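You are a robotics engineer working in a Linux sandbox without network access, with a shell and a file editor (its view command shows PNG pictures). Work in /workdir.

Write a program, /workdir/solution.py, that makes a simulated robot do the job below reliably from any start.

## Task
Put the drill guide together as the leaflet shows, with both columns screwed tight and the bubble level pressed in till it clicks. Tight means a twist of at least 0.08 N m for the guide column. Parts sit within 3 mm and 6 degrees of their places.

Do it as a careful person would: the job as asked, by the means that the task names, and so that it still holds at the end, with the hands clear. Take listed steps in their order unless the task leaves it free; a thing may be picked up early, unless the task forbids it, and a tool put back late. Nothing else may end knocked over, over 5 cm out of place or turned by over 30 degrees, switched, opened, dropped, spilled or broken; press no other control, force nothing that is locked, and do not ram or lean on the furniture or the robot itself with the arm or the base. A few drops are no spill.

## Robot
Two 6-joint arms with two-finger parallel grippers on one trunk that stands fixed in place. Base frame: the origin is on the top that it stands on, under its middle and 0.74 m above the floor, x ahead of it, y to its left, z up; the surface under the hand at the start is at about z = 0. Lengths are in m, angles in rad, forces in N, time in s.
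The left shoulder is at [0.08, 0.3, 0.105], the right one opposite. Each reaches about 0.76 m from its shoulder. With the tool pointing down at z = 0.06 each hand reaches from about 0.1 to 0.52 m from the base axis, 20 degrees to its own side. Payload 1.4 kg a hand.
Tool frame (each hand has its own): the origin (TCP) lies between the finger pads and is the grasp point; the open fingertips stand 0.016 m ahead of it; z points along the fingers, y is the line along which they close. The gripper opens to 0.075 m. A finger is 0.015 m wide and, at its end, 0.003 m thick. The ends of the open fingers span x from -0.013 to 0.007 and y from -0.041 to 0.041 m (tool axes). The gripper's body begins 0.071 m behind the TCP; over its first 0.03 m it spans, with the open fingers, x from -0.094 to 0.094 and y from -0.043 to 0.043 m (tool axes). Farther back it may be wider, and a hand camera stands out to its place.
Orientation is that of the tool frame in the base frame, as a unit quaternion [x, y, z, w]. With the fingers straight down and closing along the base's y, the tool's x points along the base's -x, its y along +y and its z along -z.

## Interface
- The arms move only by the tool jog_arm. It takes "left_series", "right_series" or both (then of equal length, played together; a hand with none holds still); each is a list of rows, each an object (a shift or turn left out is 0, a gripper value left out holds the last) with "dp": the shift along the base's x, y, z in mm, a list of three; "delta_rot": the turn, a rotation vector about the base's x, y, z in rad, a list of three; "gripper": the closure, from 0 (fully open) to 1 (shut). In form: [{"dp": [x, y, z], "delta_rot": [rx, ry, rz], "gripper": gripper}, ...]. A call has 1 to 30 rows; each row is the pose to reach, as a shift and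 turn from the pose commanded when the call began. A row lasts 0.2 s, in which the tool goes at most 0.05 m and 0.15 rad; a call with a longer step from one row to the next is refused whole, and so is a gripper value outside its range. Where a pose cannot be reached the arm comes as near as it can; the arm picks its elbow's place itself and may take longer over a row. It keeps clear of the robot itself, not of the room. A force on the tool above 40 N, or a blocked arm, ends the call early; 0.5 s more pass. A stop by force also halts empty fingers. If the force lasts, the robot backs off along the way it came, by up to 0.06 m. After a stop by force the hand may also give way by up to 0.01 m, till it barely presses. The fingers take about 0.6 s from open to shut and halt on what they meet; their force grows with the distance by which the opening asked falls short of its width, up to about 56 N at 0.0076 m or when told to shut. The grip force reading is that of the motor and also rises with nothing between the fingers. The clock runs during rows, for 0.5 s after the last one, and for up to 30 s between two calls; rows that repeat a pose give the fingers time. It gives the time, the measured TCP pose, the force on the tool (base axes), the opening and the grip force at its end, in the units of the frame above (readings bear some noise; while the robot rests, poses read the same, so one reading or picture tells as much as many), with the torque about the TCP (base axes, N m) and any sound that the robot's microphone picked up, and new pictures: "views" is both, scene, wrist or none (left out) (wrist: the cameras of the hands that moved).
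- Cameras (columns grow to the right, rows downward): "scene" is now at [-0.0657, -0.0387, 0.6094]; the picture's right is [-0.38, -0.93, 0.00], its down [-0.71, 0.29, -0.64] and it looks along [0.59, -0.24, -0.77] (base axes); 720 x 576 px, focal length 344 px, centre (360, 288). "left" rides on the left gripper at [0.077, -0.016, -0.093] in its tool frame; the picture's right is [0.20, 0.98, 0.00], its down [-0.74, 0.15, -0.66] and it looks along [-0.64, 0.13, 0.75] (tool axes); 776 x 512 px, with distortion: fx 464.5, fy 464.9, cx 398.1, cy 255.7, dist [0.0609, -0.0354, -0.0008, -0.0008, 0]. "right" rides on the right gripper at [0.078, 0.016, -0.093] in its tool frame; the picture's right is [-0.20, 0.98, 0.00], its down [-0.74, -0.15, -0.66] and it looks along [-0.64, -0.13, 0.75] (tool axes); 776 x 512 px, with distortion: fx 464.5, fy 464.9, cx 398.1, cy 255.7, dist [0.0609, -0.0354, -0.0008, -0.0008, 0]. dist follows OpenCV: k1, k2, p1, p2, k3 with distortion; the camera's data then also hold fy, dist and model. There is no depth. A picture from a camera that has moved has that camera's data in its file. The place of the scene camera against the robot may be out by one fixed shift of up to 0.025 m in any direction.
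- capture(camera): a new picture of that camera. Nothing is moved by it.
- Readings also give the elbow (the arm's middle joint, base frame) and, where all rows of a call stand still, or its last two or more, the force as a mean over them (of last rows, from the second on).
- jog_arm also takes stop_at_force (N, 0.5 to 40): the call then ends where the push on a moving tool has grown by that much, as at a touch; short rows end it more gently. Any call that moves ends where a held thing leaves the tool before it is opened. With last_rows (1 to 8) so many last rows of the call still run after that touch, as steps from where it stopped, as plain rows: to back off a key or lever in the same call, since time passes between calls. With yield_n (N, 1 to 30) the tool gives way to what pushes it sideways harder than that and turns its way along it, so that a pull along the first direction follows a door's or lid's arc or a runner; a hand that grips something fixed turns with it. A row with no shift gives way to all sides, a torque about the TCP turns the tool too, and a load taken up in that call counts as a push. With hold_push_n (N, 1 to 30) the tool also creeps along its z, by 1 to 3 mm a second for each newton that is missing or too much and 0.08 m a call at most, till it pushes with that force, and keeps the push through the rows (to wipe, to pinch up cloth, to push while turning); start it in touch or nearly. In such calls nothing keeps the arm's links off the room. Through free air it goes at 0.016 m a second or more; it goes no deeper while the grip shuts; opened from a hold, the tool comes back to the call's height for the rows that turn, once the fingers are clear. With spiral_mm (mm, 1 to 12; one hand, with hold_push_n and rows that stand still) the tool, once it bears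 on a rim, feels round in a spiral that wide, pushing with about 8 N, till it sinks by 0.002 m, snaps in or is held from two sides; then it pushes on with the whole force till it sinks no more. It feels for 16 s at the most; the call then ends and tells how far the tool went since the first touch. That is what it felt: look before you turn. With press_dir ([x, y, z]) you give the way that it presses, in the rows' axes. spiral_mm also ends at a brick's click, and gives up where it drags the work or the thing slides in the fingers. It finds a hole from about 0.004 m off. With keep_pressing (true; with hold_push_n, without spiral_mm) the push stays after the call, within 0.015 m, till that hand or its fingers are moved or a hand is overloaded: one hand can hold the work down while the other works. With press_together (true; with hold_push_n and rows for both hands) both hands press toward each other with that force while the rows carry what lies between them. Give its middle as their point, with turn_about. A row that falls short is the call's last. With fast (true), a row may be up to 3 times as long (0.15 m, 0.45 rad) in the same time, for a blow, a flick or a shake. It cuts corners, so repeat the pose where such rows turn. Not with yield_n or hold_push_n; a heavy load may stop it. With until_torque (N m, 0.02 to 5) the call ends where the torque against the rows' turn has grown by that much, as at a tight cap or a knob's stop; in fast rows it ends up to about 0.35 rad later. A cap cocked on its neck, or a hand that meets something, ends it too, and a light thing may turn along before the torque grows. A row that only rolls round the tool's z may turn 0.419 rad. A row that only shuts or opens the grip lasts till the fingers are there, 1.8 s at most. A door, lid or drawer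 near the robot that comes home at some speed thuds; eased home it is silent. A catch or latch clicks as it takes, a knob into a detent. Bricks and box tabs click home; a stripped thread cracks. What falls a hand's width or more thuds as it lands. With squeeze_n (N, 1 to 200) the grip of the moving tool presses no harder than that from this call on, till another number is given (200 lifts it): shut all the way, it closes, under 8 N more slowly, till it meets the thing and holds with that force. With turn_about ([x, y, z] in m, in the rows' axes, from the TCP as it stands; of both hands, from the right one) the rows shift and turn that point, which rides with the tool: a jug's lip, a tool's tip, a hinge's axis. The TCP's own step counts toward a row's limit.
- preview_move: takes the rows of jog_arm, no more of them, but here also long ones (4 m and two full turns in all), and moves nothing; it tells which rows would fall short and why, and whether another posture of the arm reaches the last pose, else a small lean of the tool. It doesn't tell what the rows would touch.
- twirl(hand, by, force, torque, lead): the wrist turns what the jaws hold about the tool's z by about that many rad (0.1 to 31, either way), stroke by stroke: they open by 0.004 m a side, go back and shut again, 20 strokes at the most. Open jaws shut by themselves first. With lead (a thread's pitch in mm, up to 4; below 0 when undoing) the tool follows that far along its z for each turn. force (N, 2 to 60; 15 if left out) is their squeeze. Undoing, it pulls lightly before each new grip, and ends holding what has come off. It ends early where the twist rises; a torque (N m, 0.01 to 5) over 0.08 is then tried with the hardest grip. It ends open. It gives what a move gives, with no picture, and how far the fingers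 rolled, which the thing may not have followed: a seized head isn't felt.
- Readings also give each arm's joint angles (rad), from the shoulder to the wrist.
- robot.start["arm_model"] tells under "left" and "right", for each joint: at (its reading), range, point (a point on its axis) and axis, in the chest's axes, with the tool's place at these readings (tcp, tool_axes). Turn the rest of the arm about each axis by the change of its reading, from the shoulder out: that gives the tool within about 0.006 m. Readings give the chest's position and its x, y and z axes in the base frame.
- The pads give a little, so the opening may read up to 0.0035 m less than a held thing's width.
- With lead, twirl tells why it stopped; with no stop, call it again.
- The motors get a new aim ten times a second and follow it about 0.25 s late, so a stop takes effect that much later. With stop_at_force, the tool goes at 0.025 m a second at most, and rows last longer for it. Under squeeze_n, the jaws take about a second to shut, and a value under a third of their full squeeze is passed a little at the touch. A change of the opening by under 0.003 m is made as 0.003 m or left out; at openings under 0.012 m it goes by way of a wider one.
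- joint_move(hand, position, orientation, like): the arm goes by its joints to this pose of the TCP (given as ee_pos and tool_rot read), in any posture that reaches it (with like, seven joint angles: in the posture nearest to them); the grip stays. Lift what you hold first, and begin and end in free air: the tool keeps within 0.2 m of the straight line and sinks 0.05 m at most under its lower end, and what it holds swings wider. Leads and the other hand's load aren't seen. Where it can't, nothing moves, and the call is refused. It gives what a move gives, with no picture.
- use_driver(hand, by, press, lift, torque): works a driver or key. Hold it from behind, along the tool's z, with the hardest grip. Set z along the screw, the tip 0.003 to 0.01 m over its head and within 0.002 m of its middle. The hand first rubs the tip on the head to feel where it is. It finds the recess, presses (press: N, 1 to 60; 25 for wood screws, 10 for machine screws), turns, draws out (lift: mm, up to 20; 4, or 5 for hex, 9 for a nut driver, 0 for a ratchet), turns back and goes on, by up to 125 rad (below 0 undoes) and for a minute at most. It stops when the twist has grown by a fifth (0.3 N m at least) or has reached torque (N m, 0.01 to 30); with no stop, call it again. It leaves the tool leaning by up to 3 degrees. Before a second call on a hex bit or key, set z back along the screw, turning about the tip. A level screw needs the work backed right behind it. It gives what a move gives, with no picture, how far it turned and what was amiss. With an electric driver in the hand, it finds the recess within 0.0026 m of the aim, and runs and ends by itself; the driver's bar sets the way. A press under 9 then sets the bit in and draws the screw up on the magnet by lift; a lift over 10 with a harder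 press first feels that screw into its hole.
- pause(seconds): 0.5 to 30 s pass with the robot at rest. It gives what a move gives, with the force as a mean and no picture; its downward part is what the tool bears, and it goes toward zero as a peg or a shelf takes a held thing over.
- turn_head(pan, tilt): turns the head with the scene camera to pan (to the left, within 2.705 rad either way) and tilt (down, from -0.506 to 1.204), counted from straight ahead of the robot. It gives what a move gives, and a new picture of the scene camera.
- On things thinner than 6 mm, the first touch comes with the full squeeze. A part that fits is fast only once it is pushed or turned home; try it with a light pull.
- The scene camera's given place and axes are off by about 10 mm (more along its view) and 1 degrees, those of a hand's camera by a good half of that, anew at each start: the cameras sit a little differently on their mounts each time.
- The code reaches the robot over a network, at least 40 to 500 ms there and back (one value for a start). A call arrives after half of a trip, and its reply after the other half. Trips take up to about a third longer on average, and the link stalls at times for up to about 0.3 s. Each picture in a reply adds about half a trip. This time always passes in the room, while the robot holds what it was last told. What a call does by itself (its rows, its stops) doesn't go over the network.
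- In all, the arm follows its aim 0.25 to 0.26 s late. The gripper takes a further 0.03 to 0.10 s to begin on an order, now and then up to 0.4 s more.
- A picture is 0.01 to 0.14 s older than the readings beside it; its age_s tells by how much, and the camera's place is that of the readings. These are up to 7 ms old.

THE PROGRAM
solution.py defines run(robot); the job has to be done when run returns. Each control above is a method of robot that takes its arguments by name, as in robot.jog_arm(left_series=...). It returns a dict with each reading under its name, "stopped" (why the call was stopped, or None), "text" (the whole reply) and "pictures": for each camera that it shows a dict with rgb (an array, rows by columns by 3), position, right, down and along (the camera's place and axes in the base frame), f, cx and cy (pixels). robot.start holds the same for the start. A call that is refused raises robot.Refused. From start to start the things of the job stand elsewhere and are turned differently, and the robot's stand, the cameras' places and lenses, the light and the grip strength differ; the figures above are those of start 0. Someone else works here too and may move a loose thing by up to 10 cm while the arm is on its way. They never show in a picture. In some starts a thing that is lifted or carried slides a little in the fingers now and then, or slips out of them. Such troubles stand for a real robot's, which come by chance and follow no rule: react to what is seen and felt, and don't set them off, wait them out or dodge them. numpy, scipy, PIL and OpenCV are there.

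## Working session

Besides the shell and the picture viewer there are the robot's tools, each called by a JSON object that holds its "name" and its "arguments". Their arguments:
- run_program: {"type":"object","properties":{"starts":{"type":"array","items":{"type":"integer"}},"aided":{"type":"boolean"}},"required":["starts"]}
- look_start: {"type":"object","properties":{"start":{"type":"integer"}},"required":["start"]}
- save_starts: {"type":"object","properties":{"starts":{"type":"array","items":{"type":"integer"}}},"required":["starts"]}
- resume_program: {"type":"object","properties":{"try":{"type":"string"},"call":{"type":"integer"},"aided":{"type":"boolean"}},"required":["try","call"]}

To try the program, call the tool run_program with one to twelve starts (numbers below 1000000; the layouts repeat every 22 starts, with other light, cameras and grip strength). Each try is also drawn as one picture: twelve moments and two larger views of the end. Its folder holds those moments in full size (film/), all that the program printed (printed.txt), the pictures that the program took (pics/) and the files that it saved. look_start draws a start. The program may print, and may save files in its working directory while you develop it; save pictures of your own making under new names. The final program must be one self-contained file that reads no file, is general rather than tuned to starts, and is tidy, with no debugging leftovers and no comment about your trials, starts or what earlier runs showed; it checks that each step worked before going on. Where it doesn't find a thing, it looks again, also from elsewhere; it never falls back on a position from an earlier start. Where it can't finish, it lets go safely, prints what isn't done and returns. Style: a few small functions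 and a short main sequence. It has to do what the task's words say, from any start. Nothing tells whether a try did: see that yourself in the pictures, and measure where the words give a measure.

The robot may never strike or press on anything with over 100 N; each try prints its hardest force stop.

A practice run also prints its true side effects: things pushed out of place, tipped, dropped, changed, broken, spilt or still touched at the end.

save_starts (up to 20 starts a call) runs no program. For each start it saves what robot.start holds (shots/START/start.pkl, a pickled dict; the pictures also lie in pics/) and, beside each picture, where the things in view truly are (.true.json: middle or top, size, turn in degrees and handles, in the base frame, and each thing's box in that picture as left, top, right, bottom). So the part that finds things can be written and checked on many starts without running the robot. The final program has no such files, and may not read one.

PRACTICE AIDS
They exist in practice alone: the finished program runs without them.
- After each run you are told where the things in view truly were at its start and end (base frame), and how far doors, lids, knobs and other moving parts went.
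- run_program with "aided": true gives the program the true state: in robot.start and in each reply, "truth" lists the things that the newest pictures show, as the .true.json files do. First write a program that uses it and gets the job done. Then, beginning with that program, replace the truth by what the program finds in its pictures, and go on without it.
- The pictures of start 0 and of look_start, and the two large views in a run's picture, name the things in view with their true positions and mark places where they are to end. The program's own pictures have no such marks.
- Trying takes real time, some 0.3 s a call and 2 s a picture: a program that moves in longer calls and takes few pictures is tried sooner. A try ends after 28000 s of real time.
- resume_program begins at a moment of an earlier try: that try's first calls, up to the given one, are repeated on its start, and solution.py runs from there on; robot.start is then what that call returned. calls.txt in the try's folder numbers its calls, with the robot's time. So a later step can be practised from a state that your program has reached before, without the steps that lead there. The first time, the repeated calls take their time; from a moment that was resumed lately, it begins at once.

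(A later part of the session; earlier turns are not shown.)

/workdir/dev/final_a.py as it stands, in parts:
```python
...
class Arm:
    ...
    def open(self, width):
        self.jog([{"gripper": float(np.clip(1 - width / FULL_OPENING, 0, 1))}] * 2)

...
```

```bash
cd /workdir; cat src/*.py > dev/final_b.py; cp dev/final_b.py solution.py; python3 -m py_compile solution.py && wc -l solution.py; awk 'length>120 {print FNR}' solution.py; grep -nE "open\(['\"]|pickle|truth|print\(|import |TODO|start[0-9]" solution.py; python3 - <<'E'
import ast,re,builtins
s=open('/workdir/solution.py').read(); t=ast.parse(s)
names=[n.name for n in ast.walk(t) if isinstance(n,(ast.FunctionDef,ast.ClassDef))]+[x.id for n in t.body if isinstance(n,ast.Assign) for g in n.targets for x in ast.walk(g) if isinstance(x,ast.Name)]
print('unused',[n for n in set(names) if len(re.findall(r'\b'+n+r'\b',s))<2])
bound={n.id for n in ast.walk(t) if isinstance(n,ast.Name) and not isinstance(n.ctx,ast.Load)}|set(names)|{a.arg for a in ast.walk(t) if isinstance(a,ast.arg)}|{(a.asname or a.name) for a in ast.walk(t) if isinstance(a,ast.alias)}|{h.name for h in ast.walk(t) if isinstance(h,ast.ExceptHandler)}|set(dir(builtins))
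print('undefined',{n.id for n in ast.walk(t) if isinstance(n,ast.Name)}-bound)
E
diff dev/final_a.py solution.py | grep '^>' | cut -c1-125; ls runs | sed 's/.*start//' | sort -n | uniq | tr '\n' ' '
```

```text
1681 solution.py
6:from collections import namedtuple
7:from contextlib import suppress
9:import cv2
10:import numpy as np
11:from scipy.ndimage import gaussian_filter1d
12:from scipy.spatial import ConvexHull
13:from scipy.spatial.transform import Rotation
1677:        print(f"Stopped because {trouble}. Not done:", ", ".join(step[0] for step in left))
1681:        print(f"The hand could not be taken clear because {trouble}.")
unused ['run']
undefined set()
> TEAL, ORANGE, YELLOW = (0.85, -0.35, -0.35), (-0.6, 0.55, 0.55), (-0.4, -0.3, 0.9)
> GREEN, STEEL = (0.8, -0.6, 0.0), (0.7, 0.0, -0.7)
> # A column as it shows by colour alone against wood; the glint along it has no such edge.
> STEEL_ROD = [Block(7.5, 0, 150, STEEL, bevel=1.0, gap=2)]
> # Where a dropped part can stick with its foot and lean: on a peg or a stud, or in the mouth of the stand.
> PERCHES = {"column": [(-150, 65, 23), (-225, 65, 23), (48, 30, 53), (-48, 30, 53)], "spindle": [(200, 68, 67)]}
> 
> # The robot's trunk and the right arm's pedestal, as posts with round tops: x, y, height, radius.
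> POSTS = np.array([(0, 0, 600, 50), (72, -300, 105, 42)]) * MM
> 
> 
> def off_posts(points):
>     """Each point's distance from the nearer of the robot's posts."""
>     offsets = np.maximum(points[:, None] - POSTS[:, :3], (-np.inf, -np.inf, 0))
>     return (np.linalg.norm(offsets, axis=2) - POSTS[:, 3]).min(1)
> 
>     def perches(self, part, point, within):
>         """The part's perches near the point."""
>         perches = carry(self.board.world, np.reshape(PERCHES.get(part.name, []), (-1, 3)) * MM)
>         return perches[np.linalg.norm(perches - point, axis=1) < within]
> 
>         if frame[2, 2] > 0.6 and len(self.perches(part, frame[:3, 3], 8 * MM)):
>             return 0.0
>         """For each tool pose, the gap from the spheres to the table, the leaflet's side, the robot and the kit."""
>         gaps = [z, LEAFLET_FOOT * MM + 0.36 * z - y, off_posts(points)]
>         gaps += [body.distance(points) for body in self.bodies if body not in ignore]
>                 room = np.linalg.norm(upper_arm - carry(tool, CAMERA_BODY), axis=1).min() - 0.048
>                 return angles, min(*(angles - self.limits[:, 0]), *(self.limits[:, 1] - angles), 8 * room)
>             if "out of reach" in self.reply["text"] and apart(self.read, readings[k + len(rows)])[0] > 5 * MM:
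>                 raise Trouble("the arm fell short of a pose")
> REACH = 0.65
> def settled(cell, rod, frame):
>     """How a rod that lies level there comes to rest, as it may reach over an edge."""
>     half, options = rod.size[1] / 2 * UP, []
>     for slope in np.arange(-20, 21) * DEG:
>         tilted = frame @ pose(half, rotation((0, slope, 0))) @ pose(-half)
>         skin = carry(tilted, rod.skin())
>         rise = (cell.kit.floor(skin) - skin[:, 2]).max()
>         options.append((rise, pose(rise * UP) @ tilted))
>     return min(options, key=first)[1]
> 
> 
> def askew(part, view, perches):
>     """The ways of leaning from a perch that the view suggests most."""
>     frames = [pose(turn=rotation(lean)) for lean in grid(0, 0.75, 0.07) if np.linalg.norm(lean) < 0.8]
>     return [frame for _, frame in view.scan(part, frames, perches, 3 * MM)[:3]]
> 
> 
>     spots = spots[(np.linalg.norm(spots[:, :2] - POSTS[1, :2], axis=1) < REACH) & (off_posts(spots) > 0)]
>     chosen = [settled(cell, part, f) if part.name == "column" and abs(f[2, 2]) < 0.1 else f for f in chosen]
>     return chosen + askew(part, view, cell.kit.perches(part, middle, extent + 0.05))
> def evidence(cell, part, views):
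>     """How well the views bear out the part as it was last fitted, from 0 to 1."""
>     depths = np.maximum((cell.kit.floor(skin) - skin[:, 2]) * (part.world[2, 2] < 0.97), -off_posts(skin))
>     return (counts @ shares / (counts.sum() + 10) + contrast) / 2 - (depths > 4 * MM).mean() - floating
> 
> 
> def match(cell, part, start, views):
>     """Fits the part to the views from a pose; gives the evidence for it and the pose."""
>     found = []
>     for guide in [part] + [Body("steel", part, blocks=STEEL_ROD)] * (part.name == "column"):
>         pivot = Body("pivot", None, pose(carry(start, part.size[1] / 2 * UP)))
>         part.attach(pivot, start)
>         for body, reaches in ((guide, WIDE[len(views) < 2:] + FINE[:2]), (part, FINE[2:])):
>             views[0].fit([body], {pivot: doubt(8, 6, 6, 6)}, reaches, cell.known(), views[1:])
>         part.attach(cell.kit.board)
>         found.append((evidence(cell, part, views), part.world))
>     return max(found, key=first)
>     if part.name == "column":
>         return best
> def tell_ends(cell, column):
>     """Looks at the column's nearer end, as only its foot has a dark hole; gives the pose that suits."""
>     near, far = sorted((column.world, flipped(column, column.world)), key=lambda end: end[:3, 3] @ (0.5, 0.8, -1))
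>     view = glance(cell, near[:3, 3], np.clip(np.arctan2(near[1, 2], near[0, 2]) / DEG, 0, 110))
>     circle = np.array([rotation(turn * DEG * UP)[0] for turn in range(0, 360, 45)])
>     middles = np.mgrid[-2:3, -2:3, -12:12:0.5].reshape(3, -1).T[:, None]
>     inner, ring = (view.project(carry(inverse(view.camera.world) @ near, (middles + radius * circle) * MM))
>                    for radius in (1.5, 6))
>     dark = sample(view.rgb, inner).mean((1, 2)) < 0.6 * sample(view.rgb, ring).mean(2).min(1)
>     return near if (dark & sample(view.frame, ring).all(1)).any() else far
>         with suppress(Trouble):
>             found = found[0], tell_ends(cell, part)
>     return [grip._replace(point=(0, 0, along), depth=17.5 - grip.width / 2, leans=(55, 52, 58, 62, 68, 80), lift=30,
>         with suppress(Trouble):
>             cell.arm.move(way[-1], stride=0.012)
>             if part.name == "column" and not cell.laid_out:
>                 part.attach(cell.kit.board, tell_ends(cell, part))
0 1 2 3 4 5 6 7 8 9 10 11 12 13 14 15 16 17 18 19 20 21 22 23 24 25 26 27 28 29 30 31 32 33 34 35 36 37 38 39 40 41 42 43 44 45 46 47 48 49 50 51 52 53 54 55 56 57 58 59 60 61 67 71 72 73 74 75 76 77 78 79 80 81 82 83 100 101 102 103 104 105 106 107 108 109 110 111 112 113 114 115 116 117 118 119 120 121 122 123 124 125 
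```

{"name": "run_program", "arguments": {"starts": [84,85,86,87,88,89,90,91,92,93,94,95]}}

```text
start 84: the program ran to its end; ended at 948 s after 657 calls; force stops 0; side effects: none; picture: runs/041_start84/film.png
truly, at the start (base frame, m): drill guide base middle [0.406, -0.109, 0.033], turned 3.0 degrees; guide bushing middle [0.197, -0.214, 0.026], turned 3.0 degrees; fence pin middle [0.249, -0.211, 0.033], turned 3.0 degrees; fence pin middle [0.295, -0.208, 0.033], turned 3.0 degrees; return spring middle [0.22, -0.148, 0.047], turned 3.0 degrees; return spring middle [0.285, -0.144, 0.047], turned 3.0 degrees; guide carriage middle [0.588, -0.14, 0.024], turned 3.0 degrees; drill spindle middle [0.603, -0.059, 0.079], turned 3.0 degrees; bubble level middle [0.552, -0.199, 0.02], turned 3.0 degrees; guide column middle [0.179, -0.088, 0.087], turned 3.0 degrees; guide column middle [0.254, -0.083, 0.087], turned 3.0 degrees; drill guide parts board middle [0.408, -0.139, 0.013], turned 3.0 degrees; drill guide leaflet middle [0.438, 0.162, 0.133], turned -6.0 degrees; bit stand middle [0.603, -0.059, 0.043], turned 3.0 degrees
truly, at the end (base frame, m): drill guide base middle [0.406, -0.109, 0.033], turned 3.0 degrees; guide bushing middle [0.407, -0.109, 0.041], turned 4.0 degrees; fence pin middle [0.38, -0.075, 0.049], turned 3.0 degrees; fence pin middle [0.428, -0.072, 0.049], turned 4.0 degrees; return spring middle [0.358, -0.111, 0.077], turned -17.0 degrees; return spring middle [0.454, -0.106, 0.077], turned -15.0 degrees; guide carriage middle [0.407, -0.109, 0.124], turned 4.0 degrees; drill spindle middle [0.407, -0.109, 0.109], turned 53.0 degrees; bubble level middle [0.408, -0.143, 0.044], turned 4.0 degrees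; guide column middle [0.358, -0.112, 0.117], turned 9.0 degrees; guide column middle [0.454, -0.106, 0.117], turned -6.0 degrees; drill guide leaflet middle [0.438, 0.162, 0.133], turned -6.0 degrees; drill guide parts board middle [0.408, -0.139, 0.013], turned 3.0 degrees; bit stand middle [0.603, -0.059, 0.043], turned 3.0 degrees

start 85: the program ran to its end; ended at 1209 s after 665 calls; force stops 0; side effects: none; picture: runs/041_start85/film.png
truly, at the start (base frame, m): drill guide base middle [0.406, -0.089, 0.033], turned -4.0 degrees; return spring middle [0.281, -0.107, 0.047], turned -4.0 degrees; guide carriage middle [0.582, -0.145, 0.024], turned -4.0 degrees; bubble level middle [0.538, -0.197, 0.02], turned -4.0 degrees; guide column middle [0.184, -0.037, 0.087], turned -4.0 degrees; drill guide leaflet middle [0.4, 0.167, 0.133], turned 10.0 degrees; drill guide parts board middle [0.403, -0.119, 0.013], turned -4.0 degrees; bit stand middle [0.608, -0.067, 0.043], turned -4.0 degrees; pack bottom shell middle [0.466, 0.121, -0.183], turned 0.0 degrees; battery parts board middle [0.466, 0.091, -0.188], turned 0.0 degrees; contact carrier middle [0.631, 0.186, -0.176], turned 0.0 degrees
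truly, at the end (base frame, m): drill guide base middle [0.406, -0.089, 0.033], turned -5.0 degrees; guide bushing middle [0.405, -0.089, 0.041], turned -15.0 degrees; fence pin middle [0.385, -0.052, 0.049], turned -14.0 degrees; return spring middle [0.357, -0.086, 0.077], turned -23.0 degrees; return spring middle [0.453, -0.093, 0.077], turned -12.0 degrees; guide carriage middle [0.406, -0.089, 0.124], turned -5.0 degrees; drill spindle middle [0.405, -0.089, 0.109], turned 56.0 degrees; bubble level middle [0.403, -0.123, 0.044], turned -5.0 degrees; guide column middle [0.358, -0.085, 0.117], turned -11.0 degrees; guide column middle [0.453, -0.093, 0.117], turned -32.0 degrees; drill guide leaflet middle [0.4, 0.167, 0.133], turned 10.0 degrees; drill guide parts board middle [0.403, -0.119, 0.013], turned -4.0 degrees; bit stand middle [0.608, -0.067, 0.043], turned -4.0 degrees; pack bottom shell middle [0.466, 0.121, -0.183], turned 0.0 degrees; battery parts board middle [0.466, 0.091, -0.188], turned 0.0 degrees; contact carrier middle [0.631, 0.186, -0.176], turned 0.0 degrees

start 86: the program ran to its end; ended at 1169 s after 659 calls; force stops 0; side effects: none; picture: runs/041_start86/film.png
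truly, at the start (base frame, m): drill guide base middle [0.408, -0.093, 0.033], turned -2.0 degrees; return spring middle [0.284, -0.116, 0.047], turned -2.0 degrees; guide carriage middle [0.586, -0.143, 0.024], turned -2.0 degrees; guide column middle [0.26, -0.052, 0.087], turned -2.0 degrees; drill guide leaflet middle [0.495, 0.158, 0.133], turned 12.0 degrees; drill guide parts board middle [0.407, -0.123, 0.013], turned -2.0 degrees; bit stand middle [0.61, -0.064, 0.043], turned -2.0 degrees; pack bottom shell middle [0.466, 0.121, -0.183], turned 0.0 degrees; battery parts board middle [0.466, 0.091, -0.188], turned 0.0 degrees; contact carrier middle [0.631, 0.186, -0.176], turned 0.0 degrees
truly, at the end (base frame, m): drill guide base middle [0.409, -0.093, 0.033], turned -2.0 degrees; guide bushing middle [0.409, -0.093, 0.041], turned -12.0 degrees; fence pin middle [0.386, -0.056, 0.049], turned -11.0 degrees; return spring middle [0.361, -0.092, 0.077], turned -12.0 degrees; return spring middle [0.457, -0.095, 0.077], turned -8.0 degrees; guide carriage middle [0.409, -0.094, 0.124], turned -2.0 degrees; drill spindle middle [0.409, -0.094, 0.109], turned 58.0 degrees; bubble level middle [0.408, -0.127, 0.044], turned -2.0 degrees; guide column middle [0.361, -0.091, 0.117], turned -8.0 degrees; guide column middle [0.457, -0.095, 0.117], turned -19.0 degrees; drill guide leaflet middle [0.495, 0.158, 0.133], turned 12.0 degrees; drill guide parts board middle [0.408, -0.123, 0.013], turned -2.0 degrees; bit stand middle [0.61, -0.064, 0.043], turned -2.0 degrees; pack bottom shell middle [0.466, 0.121, -0.183], turned 0.0 degrees; battery parts board middle [0.466, 0.091, -0.188], turned 0.0 degrees; contact carrier middle [0.631, 0.186, -0.176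], turned 0.0 degrees

start 87: the program ran to its end; ended at 1079 s after 654 calls; force stops 0; side effects: none; picture: runs/041_start87/film.png
truly, at the start (base frame, m): drill guide base middle [0.407, -0.09, 0.033], turned -3.0 degrees; guide bushing middle [0.188, -0.172, 0.026], turned -3.0 degrees; fence pin middle [0.24, -0.174, 0.033], turned -3.0 degrees; fence pin middle [0.286, -0.176, 0.033], turned -3.0 degrees; return spring middle [0.218, -0.109, 0.047], turned -3.0 degrees; return spring middle [0.283, -0.112, 0.047], turned -3.0 degrees; guide carriage middle [0.585, -0.14, 0.024], turned -3.0 degrees; drill spindle middle [0.609, -0.06, 0.079], turned -3.0 degrees; bubble level middle [0.542, -0.194, 0.02], turned -3.0 degrees; guide column middle [0.184, -0.045, 0.087], turned -3.0 degrees; guide column middle [0.259, -0.048, 0.087], turned -3.0 degrees; drill guide leaflet middle [0.41, 0.163, 0.133], turned 7.0 degrees; drill guide parts board middle [0.406, -0.12, 0.013], turned -3.0 degrees; bit stand middle [0.608, -0.061, 0.043], turned -3.0 degrees
truly, at the end (base frame, m): drill guide base middle [0.408, -0.09, 0.033], turned -3.0 degrees; guide bushing middle [0.408, -0.09, 0.041], turned -74.0 degrees; fence pin middle [0.385, -0.053, 0.049], turned -10.0 degrees; fence pin middle [0.433, -0.055, 0.049], turned -12.0 degrees; return spring middle [0.359, -0.088, 0.077], turned -16.0 degrees; return spring middle [0.455, -0.093, 0.077], turned -13.0 degrees; guide carriage middle [0.408, -0.09, 0.124], turned -3.0 degrees; drill spindle middle [0.408, -0.09, 0.109], turned 57.0 degrees; bubble level middle [0.406, -0.124, 0.044], turned -11.0 degrees; guide column middle [0.36, -0.088, 0.117], turned -13.0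 degrees; guide column middle [0.456, -0.092, 0.117], turned -9.0 degrees; drill guide leaflet middle [0.41, 0.163, 0.133], turned 7.0 degrees; drill guide parts board middle [0.406, -0.12, 0.013], turned -3.0 degrees; bit stand middle [0.609, -0.061, 0.043], turned -3.0 degrees

start 88: the program ran to its end; ended at 1120 s after 832 calls; force stops 0; side effects: none; picture: runs/041_start88/film.png
truly, at the start (base frame, m): drill guide base middle [0.415, -0.108, 0.033], turned -4.0 degrees; guide bushing middle [0.195, -0.185, 0.026], turned -4.0 degrees; fence pin middle [0.247, -0.189, 0.033], turned -4.0 degrees; fence pin middle [0.293, -0.192, 0.033], turned -4.0 degrees; return spring middle [0.226, -0.123, 0.047], turned -4.0 degrees; return spring middle [0.291, -0.127, 0.047], turned -4.0 degrees; guide carriage middle [0.592, -0.161, 0.024], turned -4.0 degrees; drill spindle middle [0.617, -0.082, 0.079], turned -4.0 degrees; bubble level middle [0.549, -0.215, 0.02], turned -4.0 degrees; guide column middle [0.193, -0.058, 0.087], turned -4.0 degrees; guide column middle [0.268, -0.063, 0.087], turned -4.0 degrees; drill guide leaflet middle [0.451, 0.154, 0.133], turned 9.0 degrees; drill guide parts board middle [0.413, -0.137, 0.013], turned -4.0 degrees; bit stand middle [0.617, -0.083, 0.043], turned -4.0 degrees
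truly, at the end (base frame, m): drill guide base middle [0.415, -0.108, 0.033], turned -4.0 degrees; guide bushing middle [0.415, -0.108, 0.041], turned -13.0 degrees; fence pin middle [0.393, -0.071, 0.049], turned -11.0 degrees; fence pin middle [0.441, -0.074, 0.049], turned 26.0 degrees; return spring middle [0.367, -0.105, 0.077], turned -14.0 degrees; return spring middle [0.462, -0.111, 0.077], turned -13.0 degrees; guide carriage middle [0.415, -0.109, 0.124], turned -4.0 degrees; drill spindle middle [0.415, -0.109, 0.109], turned 56.0 degrees; bubble level middle [0.413, -0.142, 0.044], turned -13.0 degrees; guide column middle [0.367, -0.105, 0.117], turned -10.0 degrees; guide column middle [0.463, -0.111, 0.117], turned -21.0 degrees; drill guide leaflet middle [0.451, 0.154, 0.133], turned 9.0 degrees; drill guide parts board middle [0.413, -0.138, 0.013], turned -4.0 degrees; bit stand middle [0.617, -0.083, 0.043], turned -4.0 degrees

start 89: the program ran to its end; ended at 1058 s after 679 calls; force stops 0; side effects: none; picture: runs/041_start89/film.png
truly, at the start (base frame, m): drill guide base middle [0.405, -0.108, 0.033], turned -2.0 degrees; guide bushing middle [0.187, -0.192, 0.026], turned -2.0 degrees; fence pin middle [0.239, -0.194, 0.033], turned -2.0 degrees; fence pin middle [0.285, -0.195, 0.033], turned -2.0 degrees; return spring middle [0.216, -0.129, 0.047], turned -2.0 degrees; return spring middle [0.281, -0.131, 0.047], turned -2.0 degrees; guide carriage middle [0.583, -0.157, 0.024], turned -2.0 degrees; drill spindle middle [0.606, -0.077, 0.079], turned -2.0 degrees; bubble level middle [0.541, -0.211, 0.02], turned -2.0 degrees; guide column middle [0.181, -0.065, 0.087], turned -2.0 degrees; guide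 column middle [0.256, -0.067, 0.087], turned -2.0 degrees; drill guide leaflet middle [0.484, 0.152, 0.133], turned -1.0 degrees; drill guide parts board middle [0.404, -0.138, 0.013], turned -2.0 degrees; bit stand middle [0.606, -0.077, 0.043], turned -2.0 degrees
truly, at the end (base frame, m): drill guide base middle [0.405, -0.108, 0.033], turned -2.0 degrees; guide bushing middle [0.405, -0.109, 0.041], turned -73.0 degrees; fence pin middle [0.382, -0.071, 0.049], turned -10.0 degrees; fence pin middle [0.43, -0.073, 0.049], turned -12.0 degrees; return spring middle [0.358, -0.107, 0.077], turned -13.0 degrees; return spring middle [0.452, -0.11, 0.077], turned -12.0 degrees; guide carriage middle [0.405, -0.109, 0.124], turned -2.0 degrees; drill spindle middle [0.405, -0.109, 0.109], turned 58.0 degrees; bubble level middle [0.404, -0.142, 0.044], turned -12.0 degrees; guide column middle [0.357, -0.107, 0.117], turned -10.0 degrees; guide column middle [0.453, -0.11, 0.117], turned -19.0 degrees; drill guide leaflet middle [0.484, 0.152, 0.133], turned -1.0 degrees; drill guide parts board middle [0.404, -0.138, 0.013], turned -2.0 degrees; bit stand middle [0.606, -0.078, 0.043], turned -2.0 degrees

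start 90: the program ran to its end; ended at 989 s after 665 calls; force stops 0; side effects: none; picture: runs/041_start90/film.png
truly, at the start (base frame, m): drill guide base middle [0.405, -0.112, 0.033], turned 0.0 degrees; guide bushing middle [0.19, -0.204, 0.026], turned 0.0 degrees; fence pin middle [0.242, -0.204, 0.033], turned 0.0 degrees; fence pin middle [0.288, -0.204, 0.033], turned 0.0 degrees; return spring middle [0.217, -0.14, 0.047], turned 0.0 degrees; return spring middle [0.282, -0.14, 0.047], turned 0.0 degrees; guide carriage middle [0.585, -0.153, 0.024], turned 0.0 degrees; drill spindle middle [0.604, -0.073, 0.079], turned 0.0 degrees; bubble level middle [0.545, -0.21, 0.02], turned 0.0 degrees; guide column middle [0.179, -0.077, 0.087], turned 0.0 degrees; guide column middle [0.254, -0.077, 0.087], turned 0.0 degrees; drill guide leaflet middle [0.505, 0.168, 0.133], turned 18.0 degrees; drill guide parts board middle [0.405, -0.142, 0.013], turned 0.0 degrees; bit stand middle [0.604, -0.073, 0.043], turned 0.0 degrees
truly, at the end (base frame, m): drill guide base middle [0.405, -0.112, 0.033], turned 0.0 degrees; guide bushing middle [0.405, -0.112, 0.041], turned -60.0 degrees; fence pin middle [0.381, -0.076, 0.049], turned -10.0 degrees; fence pin middle [0.429, -0.076, 0.049], turned -10.0 degrees; return spring middle [0.357, -0.112, 0.077], turned -19.0 degrees; return spring middle [0.453, -0.112, 0.077], turned -24.0 degrees; guide carriage middle [0.405, -0.112, 0.124], turned 0.0 degrees; drill spindle middle [0.404, -0.113, 0.109], turned 49.0 degrees; bubble level middle [0.405, -0.146, 0.044], turned 0.0 degrees; guide column middle [0.357, -0.112, 0.117], turned -6.0 degrees; guide column middle [0.453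, -0.112, 0.117], turned -17.0 degrees; drill guide leaflet middle [0.505, 0.168, 0.133], turned 18.0 degrees; drill guide parts board middle [0.405, -0.142, 0.013], turned 0.0 degrees; bit stand middle [0.605, -0.074, 0.043], turned 0.0 degrees

start 91: the program ran to its end; ended at 1095 s after 662 calls; force stops 0; side effects: none; picture: runs/041_start91/film.png
truly, at the start (base frame, m): drill guide base middle [0.409, -0.118, 0.033], turned 0.0 degrees; return spring middle [0.221, -0.147, 0.047], turned 0.0 degrees; return spring middle [0.286, -0.147, 0.047], turned 0.0 degrees; guide carriage middle [0.589, -0.159, 0.024], turned 0.0 degrees; drill guide leaflet middle [0.425, 0.13, 0.133], turned 16.0 degrees; drill guide parts board middle [0.409, -0.148, 0.013], turned 0.0 degrees; bit stand middle [0.609, -0.079, 0.043], turned 0.0 degrees; battery parts board middle [0.466, 0.091, -0.188], turned 0.0 degrees
truly, at the end (base frame, m): drill guide base middle [0.409, -0.118, 0.033], turned 0.0 degrees; guide bushing middle [0.409, -0.118, 0.041], turned 0.0 degrees; return spring middle [0.362, -0.118, 0.077], turned 1.0 degrees; return spring middle [0.457, -0.118, 0.077], turned -20.0 degrees; guide carriage middle [0.409, -0.119, 0.124], turned 0.0 degrees; drill spindle middle [0.409, -0.118, 0.109], turned 50.0 degrees; bubble level middle [0.409, -0.152, 0.044], turned 11.0 degrees; guide column middle [0.361, -0.118, 0.117], turned 3.0 degrees; guide column middle [0.457, -0.118, 0.117], turned -18.0 degrees; drill guide leaflet middle [0.425, 0.13, 0.133], turned 16.0 degrees; drill guide parts board middle [0.409, -0.148, 0.013], turned 0.0 degrees; bit stand middle [0.609, -0.079, 0.043], turned 0.0 degrees; battery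 parts board middle [0.466, 0.091, -0.188], turned 0.0 degrees

start 92: the program ran to its end; ended at 1005 s after 667 calls; force stops 0; side effects: none; picture: runs/041_start92/film.png
truly, at the start (base frame, m): drill guide base middle [0.403, -0.122, 0.033], turned -1.0 degrees; return spring middle [0.279, -0.146, 0.047], turned -1.0 degrees; guide carriage middle [0.582, -0.168, 0.024], turned -1.0 degrees; guide column middle [0.179, -0.081, 0.087], turned -1.0 degrees; drill guide leaflet middle [0.442, 0.156, 0.133], turned 4.0 degrees; drill guide parts board middle [0.402, -0.152, 0.013], turned -1.0 degrees; bit stand middle [0.604, -0.089, 0.043], turned -1.0 degrees; battery parts board middle [0.466, 0.091, -0.188], turned 0.0 degrees
truly, at the end (base frame, m): drill guide base middle [0.403, -0.122, 0.033], turned -2.0 degrees; guide bushing middle [0.403, -0.121, 0.041], turned -12.0 degrees; return spring middle [0.354, -0.121, 0.077], turned -10.0 degrees; return spring middle [0.451, -0.123, 0.077], turned -13.0 degrees; guide carriage middle [0.403, -0.122, 0.124], turned -2.0 degrees; drill spindle middle [0.403, -0.122, 0.109], turned 51.0 degrees; bubble level middle [0.402, -0.156, 0.044], turned -1.0 degrees; guide column middle [0.355, -0.12, 0.117], turned -10.0 degrees; guide column middle [0.451, -0.123, 0.117], turned -18.0 degrees; drill guide leaflet middle [0.442, 0.156, 0.133], turned 4.0 degrees; drill guide parts board middle [0.402, -0.152, 0.013], turned -2.0 degrees; bit stand middle [0.604, -0.089, 0.043], turned -2.0 degrees; battery parts board middle [0.466, 0.091, -0.188], turned 0.0 degrees

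start 93: the program ran to its end; ended at 1059 s after 642 calls; force stops 0; side effects: none; picture: runs/041_start93/film.png
truly, at the start (base frame, m): drill guide base middle [0.404, -0.102, 0.033], turned 3.0 degrees; guide bushing middle [0.194, -0.204, 0.026], turned 3.0 degrees; fence pin middle [0.246, -0.202, 0.033], turned 3.0 degrees; fence pin middle [0.292, -0.199, 0.033], turned 3.0 degrees; return spring middle [0.218, -0.139, 0.047], turned 3.0 degrees; return spring middle [0.283, -0.136, 0.047], turned 3.0 degrees; guide carriage middle [0.586, -0.134, 0.024], turned 3.0 degrees; drill spindle middle [0.602, -0.053, 0.079], turned 3.0 degrees; bubble level middle [0.549, -0.192, 0.02], turned 3.0 degrees; guide column middle [0.178, -0.078, 0.087], turned 3.0 degrees; guide column middle [0.253, -0.074, 0.087], turned 3.0 degrees; drill guide leaflet middle [0.459, 0.148, 0.133], turned 5.0 degrees; drill guide parts board middle [0.406, -0.132, 0.013], turned 3.0 degrees; bit stand middle [0.602, -0.054, 0.043], turned 3.0 degrees
truly, at the end (base frame, m): drill guide base middle [0.405, -0.102, 0.033], turned 3.0 degrees; guide bushing middle [0.405, -0.102, 0.041], turned -6.0 degrees; fence pin middle [0.379, -0.067, 0.049], turned 3.0 degrees; fence pin middle [0.427, -0.064, 0.049], turned 3.0 degrees; return spring middle [0.358, -0.105, 0.077], turned -9.0 degrees; return spring middle [0.453, -0.099, 0.077], turned -7.0 degrees; guide carriage middle [0.405, -0.102, 0.124], turned 3.0 degrees; drill spindle middle [0.406, -0.102, 0.109], turned 64.0 degrees; bubble level middle [0.407, -0.136, 0.044], turned 3.0 degrees; guide column middle [0.357, -0.104, 0.117], turned 4.0 degrees; guide column middle [0.453,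 -0.099, 0.117], turned -6.0 degrees; drill guide leaflet middle [0.459, 0.148, 0.133], turned 5.0 degrees; drill guide parts board middle [0.406, -0.132, 0.013], turned 3.0 degrees; bit stand middle [0.603, -0.054, 0.043], turned 3.0 degrees

start 94: the program ran to its end; ended at 953 s after 653 calls; force stops 0; side effects: none; picture: runs/041_start94/film.png
truly, at the start (base frame, m): drill guide base middle [0.406, -0.114, 0.033], turned 0.0 degrees; guide bushing middle [0.191, -0.206, 0.026], turned 0.0 degrees; fence pin middle [0.243, -0.206, 0.033], turned 0.0 degrees; fence pin middle [0.289, -0.206, 0.033], turned 0.0 degrees; return spring middle [0.218, -0.142, 0.047], turned 0.0 degrees; return spring middle [0.283, -0.142, 0.047], turned 0.0 degrees; guide carriage middle [0.586, -0.156, 0.024], turned 0.0 degrees; drill spindle middle [0.606, -0.075, 0.079], turned 0.0 degrees; bubble level middle [0.546, -0.212, 0.02], turned 0.0 degrees; guide column middle [0.181, -0.079, 0.087], turned 0.0 degrees; guide column middle [0.256, -0.079, 0.087], turned 0.0 degrees; drill guide parts board middle [0.406, -0.144, 0.013], turned 0.0 degrees; drill guide leaflet middle [0.475, 0.163, 0.133], turned -5.0 degrees; bit stand middle [0.606, -0.076, 0.043], turned 0.0 degrees
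truly, at the end (base frame, m): drill guide base middle [0.406, -0.114, 0.033], turned 0.0 degrees; guide bushing middle [0.407, -0.114, 0.041], turned -60.0 degrees; fence pin middle [0.382, -0.078, 0.049], turned -10.0 degrees; fence pin middle [0.43, -0.078, 0.049], turned -10.0 degrees; return spring middle [0.359, -0.114, 0.077], turned -12.0 degrees; return spring middle [0.455, -0.114, 0.077], turned -18.0 degrees; guide carriage middle [0.406, -0.114, 0.124], turned 0.0 degrees; drill spindle middle [0.406, -0.114, 0.109], turned 51.0 degrees; bubble level middle [0.406, -0.148, 0.044], turned 8.0 degrees; guide column middle [0.358, -0.114, 0.117], turned -6.0 degrees; guide column middle [0.454, -0.114, 0.117], turned -28.0 degrees; drill guide parts board middle [0.406, -0.144, 0.013], turned 0.0 degrees; drill guide leaflet middle [0.475, 0.163, 0.133], turned -5.0 degrees; bit stand middle [0.606, -0.076, 0.043], turned 0.0 degrees

start 95: the program ran to its end; ended at 1064 s after 647 calls; force stops 0; side effects: none; picture: runs/041_start95/film.png
truly, at the start (base frame, m): drill guide base middle [0.406, -0.095, 0.033], turned 2.0 degrees; guide bushing middle [0.194, -0.192, 0.026], turned 2.0 degrees; fence pin middle [0.246, -0.191, 0.033], turned 2.0 degrees; fence pin middle [0.292, -0.19, 0.033], turned 2.0 degrees; return spring middle [0.219, -0.128, 0.047], turned 2.0 degrees; return spring middle [0.284, -0.126, 0.047], turned 2.0 degrees; guide carriage middle [0.587, -0.132, 0.024], turned 2.0 degrees; drill spindle middle [0.605, -0.051, 0.079], turned 2.0 degrees; bubble level middle [0.549, -0.189, 0.02], turned 2.0 degrees; guide column middle [0.181, -0.066, 0.087], turned 2.0 degrees; guide column middle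 [0.255, -0.064, 0.087], turned 2.0 degrees; drill guide leaflet middle [0.446, 0.172, 0.133], turned 6.0 degrees; drill guide parts board middle [0.407, -0.125, 0.013], turned 2.0 degrees; bit stand middle [0.605, -0.051, 0.043], turned 2.0 degrees
truly, at the end (base frame, m): drill guide base middle [0.407, -0.095, 0.033], turned 2.0 degrees; guide bushing middle [0.407, -0.095, 0.041], turned -12.0 degrees; fence pin middle [0.381, -0.06, 0.049], turned 2.0 degrees; fence pin middle [0.429, -0.058, 0.049], turned -4.0 degrees; return spring middle [0.358, -0.097, 0.077], turned -18.0 degrees; return spring middle [0.455, -0.094, 0.077], turned -19.0 degrees; guide carriage middle [0.406, -0.096, 0.124], turned 2.0 degrees; drill spindle middle [0.406, -0.096, 0.109], turned 51.0 degrees; bubble level middle [0.408, -0.129, 0.044], turned 2.0 degrees; guide column middle [0.359, -0.097, 0.117], turned 3.0 degrees; guide column middle [0.455, -0.094, 0.117], turned -16.0 degrees; drill guide leaflet middle [0.446, 0.172, 0.133], turned 6.0 degrees; drill guide parts board middle [0.407, -0.125, 0.013], turned 1.0 degrees; bit stand middle [0.606, -0.052, 0.043], turned 1.0 degrees
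```

```bash
cd /workdir; cmp solution.py dev/final_b.py && echo same; wc -c runs/041*/printed.txt | tail -13; ls runs/041_start91/film | tr '\n' ' '; for s in 85 86 91 92; do echo; ls runs/041_start$s/pics/*_right.png | wc -l; tail -1 runs/041_start$s/calls.txt | cut -c1-100; done; cat dev/inspect_end.py; for d in runs/041*; do echo $d $(grep -c "left the tool" $d/calls.txt) $(grep -c thud $d/calls.txt) $(grep -c snap $d/calls.txt); done; head -3 runs/041_start88/calls.txt | cut -c1-200
```

```text
same
0 runs/041_start84/printed.txt
0 runs/041_start85/printed.txt
0 runs/041_start86/printed.txt
0 runs/041_start87/printed.txt
0 runs/041_start88/printed.txt
0 runs/041_start89/printed.txt
0 runs/041_start90/printed.txt
0 runs/041_start91/printed.txt
0 runs/041_start92/printed.txt
0 runs/041_start93/printed.txt
0 runs/041_start94/printed.txt
0 runs/041_start95/printed.txt
0 total
00_0s.png 01_35s.png 02_82s.png 03_117s.png 04_181s.png 05_254s.png 06_395s.png 07_546s.png 08_678s.png 09_794s.png 10_980s.png 11_1095s.png 
225
665 1208.6 s capture

220
659 1168.7 s capture

220
662 1094.5 s capture

226
667 1005.3 s capture
def run(robot):
    def show(r):
        t=r.get('truth') or []
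        t=t.get('things',[]) if isinstance(t,dict) else t
        print([[round(v,3) for v in x['centre']]+[x.get('tilt')] for x in t if 'pin' in x['name'].split()])
    robot.jog_arm(right_series=[{'gripper':0.0}]*3)
    show(robot.capture(camera='right'))
    for _ in range(2):
        robot.jog_arm(right_series=[{'dp':[10*k,0,0],'delta_rot':[0,0,0.07*k]} for k in range(1,5)])
        show(robot.capture(camera='right'))
runs/041_start84 0 0 0
runs/041_start85 0 0 0
runs/041_start86 0 0 0
runs/041_start87 0 0 0
runs/041_start88 0 0 0
runs/041_start89 0 0 0
runs/041_start90 0 0 0
runs/041_start91 0 0 0
runs/041_start92 0 0 0
runs/041_start93 0 0 0
runs/041_start94 0 0 0
runs/041_start95 0 0 0
1 2.6 s jog_arm
2 4.2 s jog_arm
3 4.3 s capture
```

View /workdir/runs/041_start91/film.png

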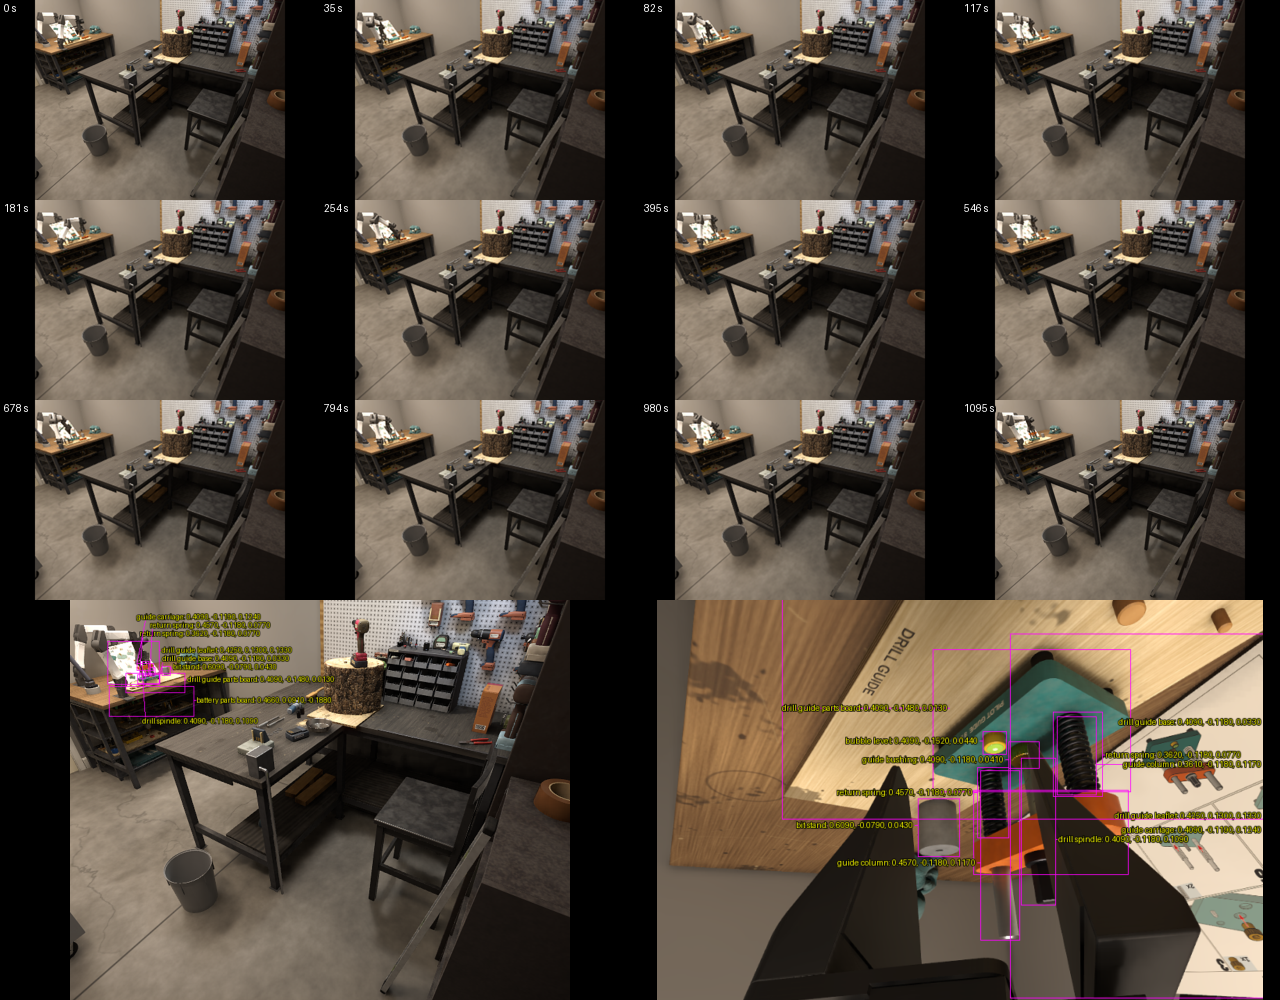

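```bash
cd /workdir; cmp solution.py dev/final_b.py && echo same; wc -l solution.py; cat /tmp/v2.py; ls; ls tries 2>/dev/null | tail -20
```

```text
same
1681 solution.py
import sys,cv2,numpy as np,glob,os
# raw pictures (turned 180) : v2.py run n n n
run=sys.argv[1]; fs=sorted(glob.glob(f'/workdir/runs/{run}/pics/*_right.json'),key=lambda f:int(os.path.basename(f).split('_')[0])); ims=[]
for n in sys.argv[2:]:
    im=cv2.imread(fs[int(n)][:-5]+'.png')[::-1,::-1].copy(); im=(255*(im/255.)**0.75).astype(np.uint8); cv2.putText(im,n,(5,25),0,0.8,(0,255,255),2); ims.append(im)
if len(ims)%2: ims.append(ims[0]*0)
cv2.imwrite('/tmp/m.png',np.vstack([np.hstack(ims[i:i+2]) for i in range(0,len(ims),2)]))
__pycache__
b.sh
dev
pics
runs
shots
solution.py
src
start0
```

```bash
cd /workdir; cat dev/inspect_end.py; echo ------
```

```text
def run(robot):
    def show(r):
        t=r.get('truth') or []
        t=t.get('things',[]) if isinstance(t,dict) else t
        print([[round(v,3) for v in x['centre']]+[x.get('tilt')] for x in t if 'pin' in x['name'].split()])
    robot.jog_arm(right_series=[{'gripper':0.0}]*3)
    show(robot.capture(camera='right'))
    for _ in range(2):
        robot.jog_arm(right_series=[{'dp':[10*k,0,0],'delta_rot':[0,0,0.07*k]} for k in range(1,5)])
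        show(robot.capture(camera='right'))
------
```

```bash
cd /workdir; ls runs | tail -14; for s in 85 86 91 92; do ls runs/041_start$s/pics/*_right.json | wc -l; done; python3 /tmp/v2.py 041_start91 185 195 205 210 215 219
```

```text
040_start124
040_start125
041_start84
041_start85
041_start86
041_start87
041_start88
041_start89
041_start90
041_start91
041_start92
041_start93
041_start94
041_start95
225
220
220
226
```

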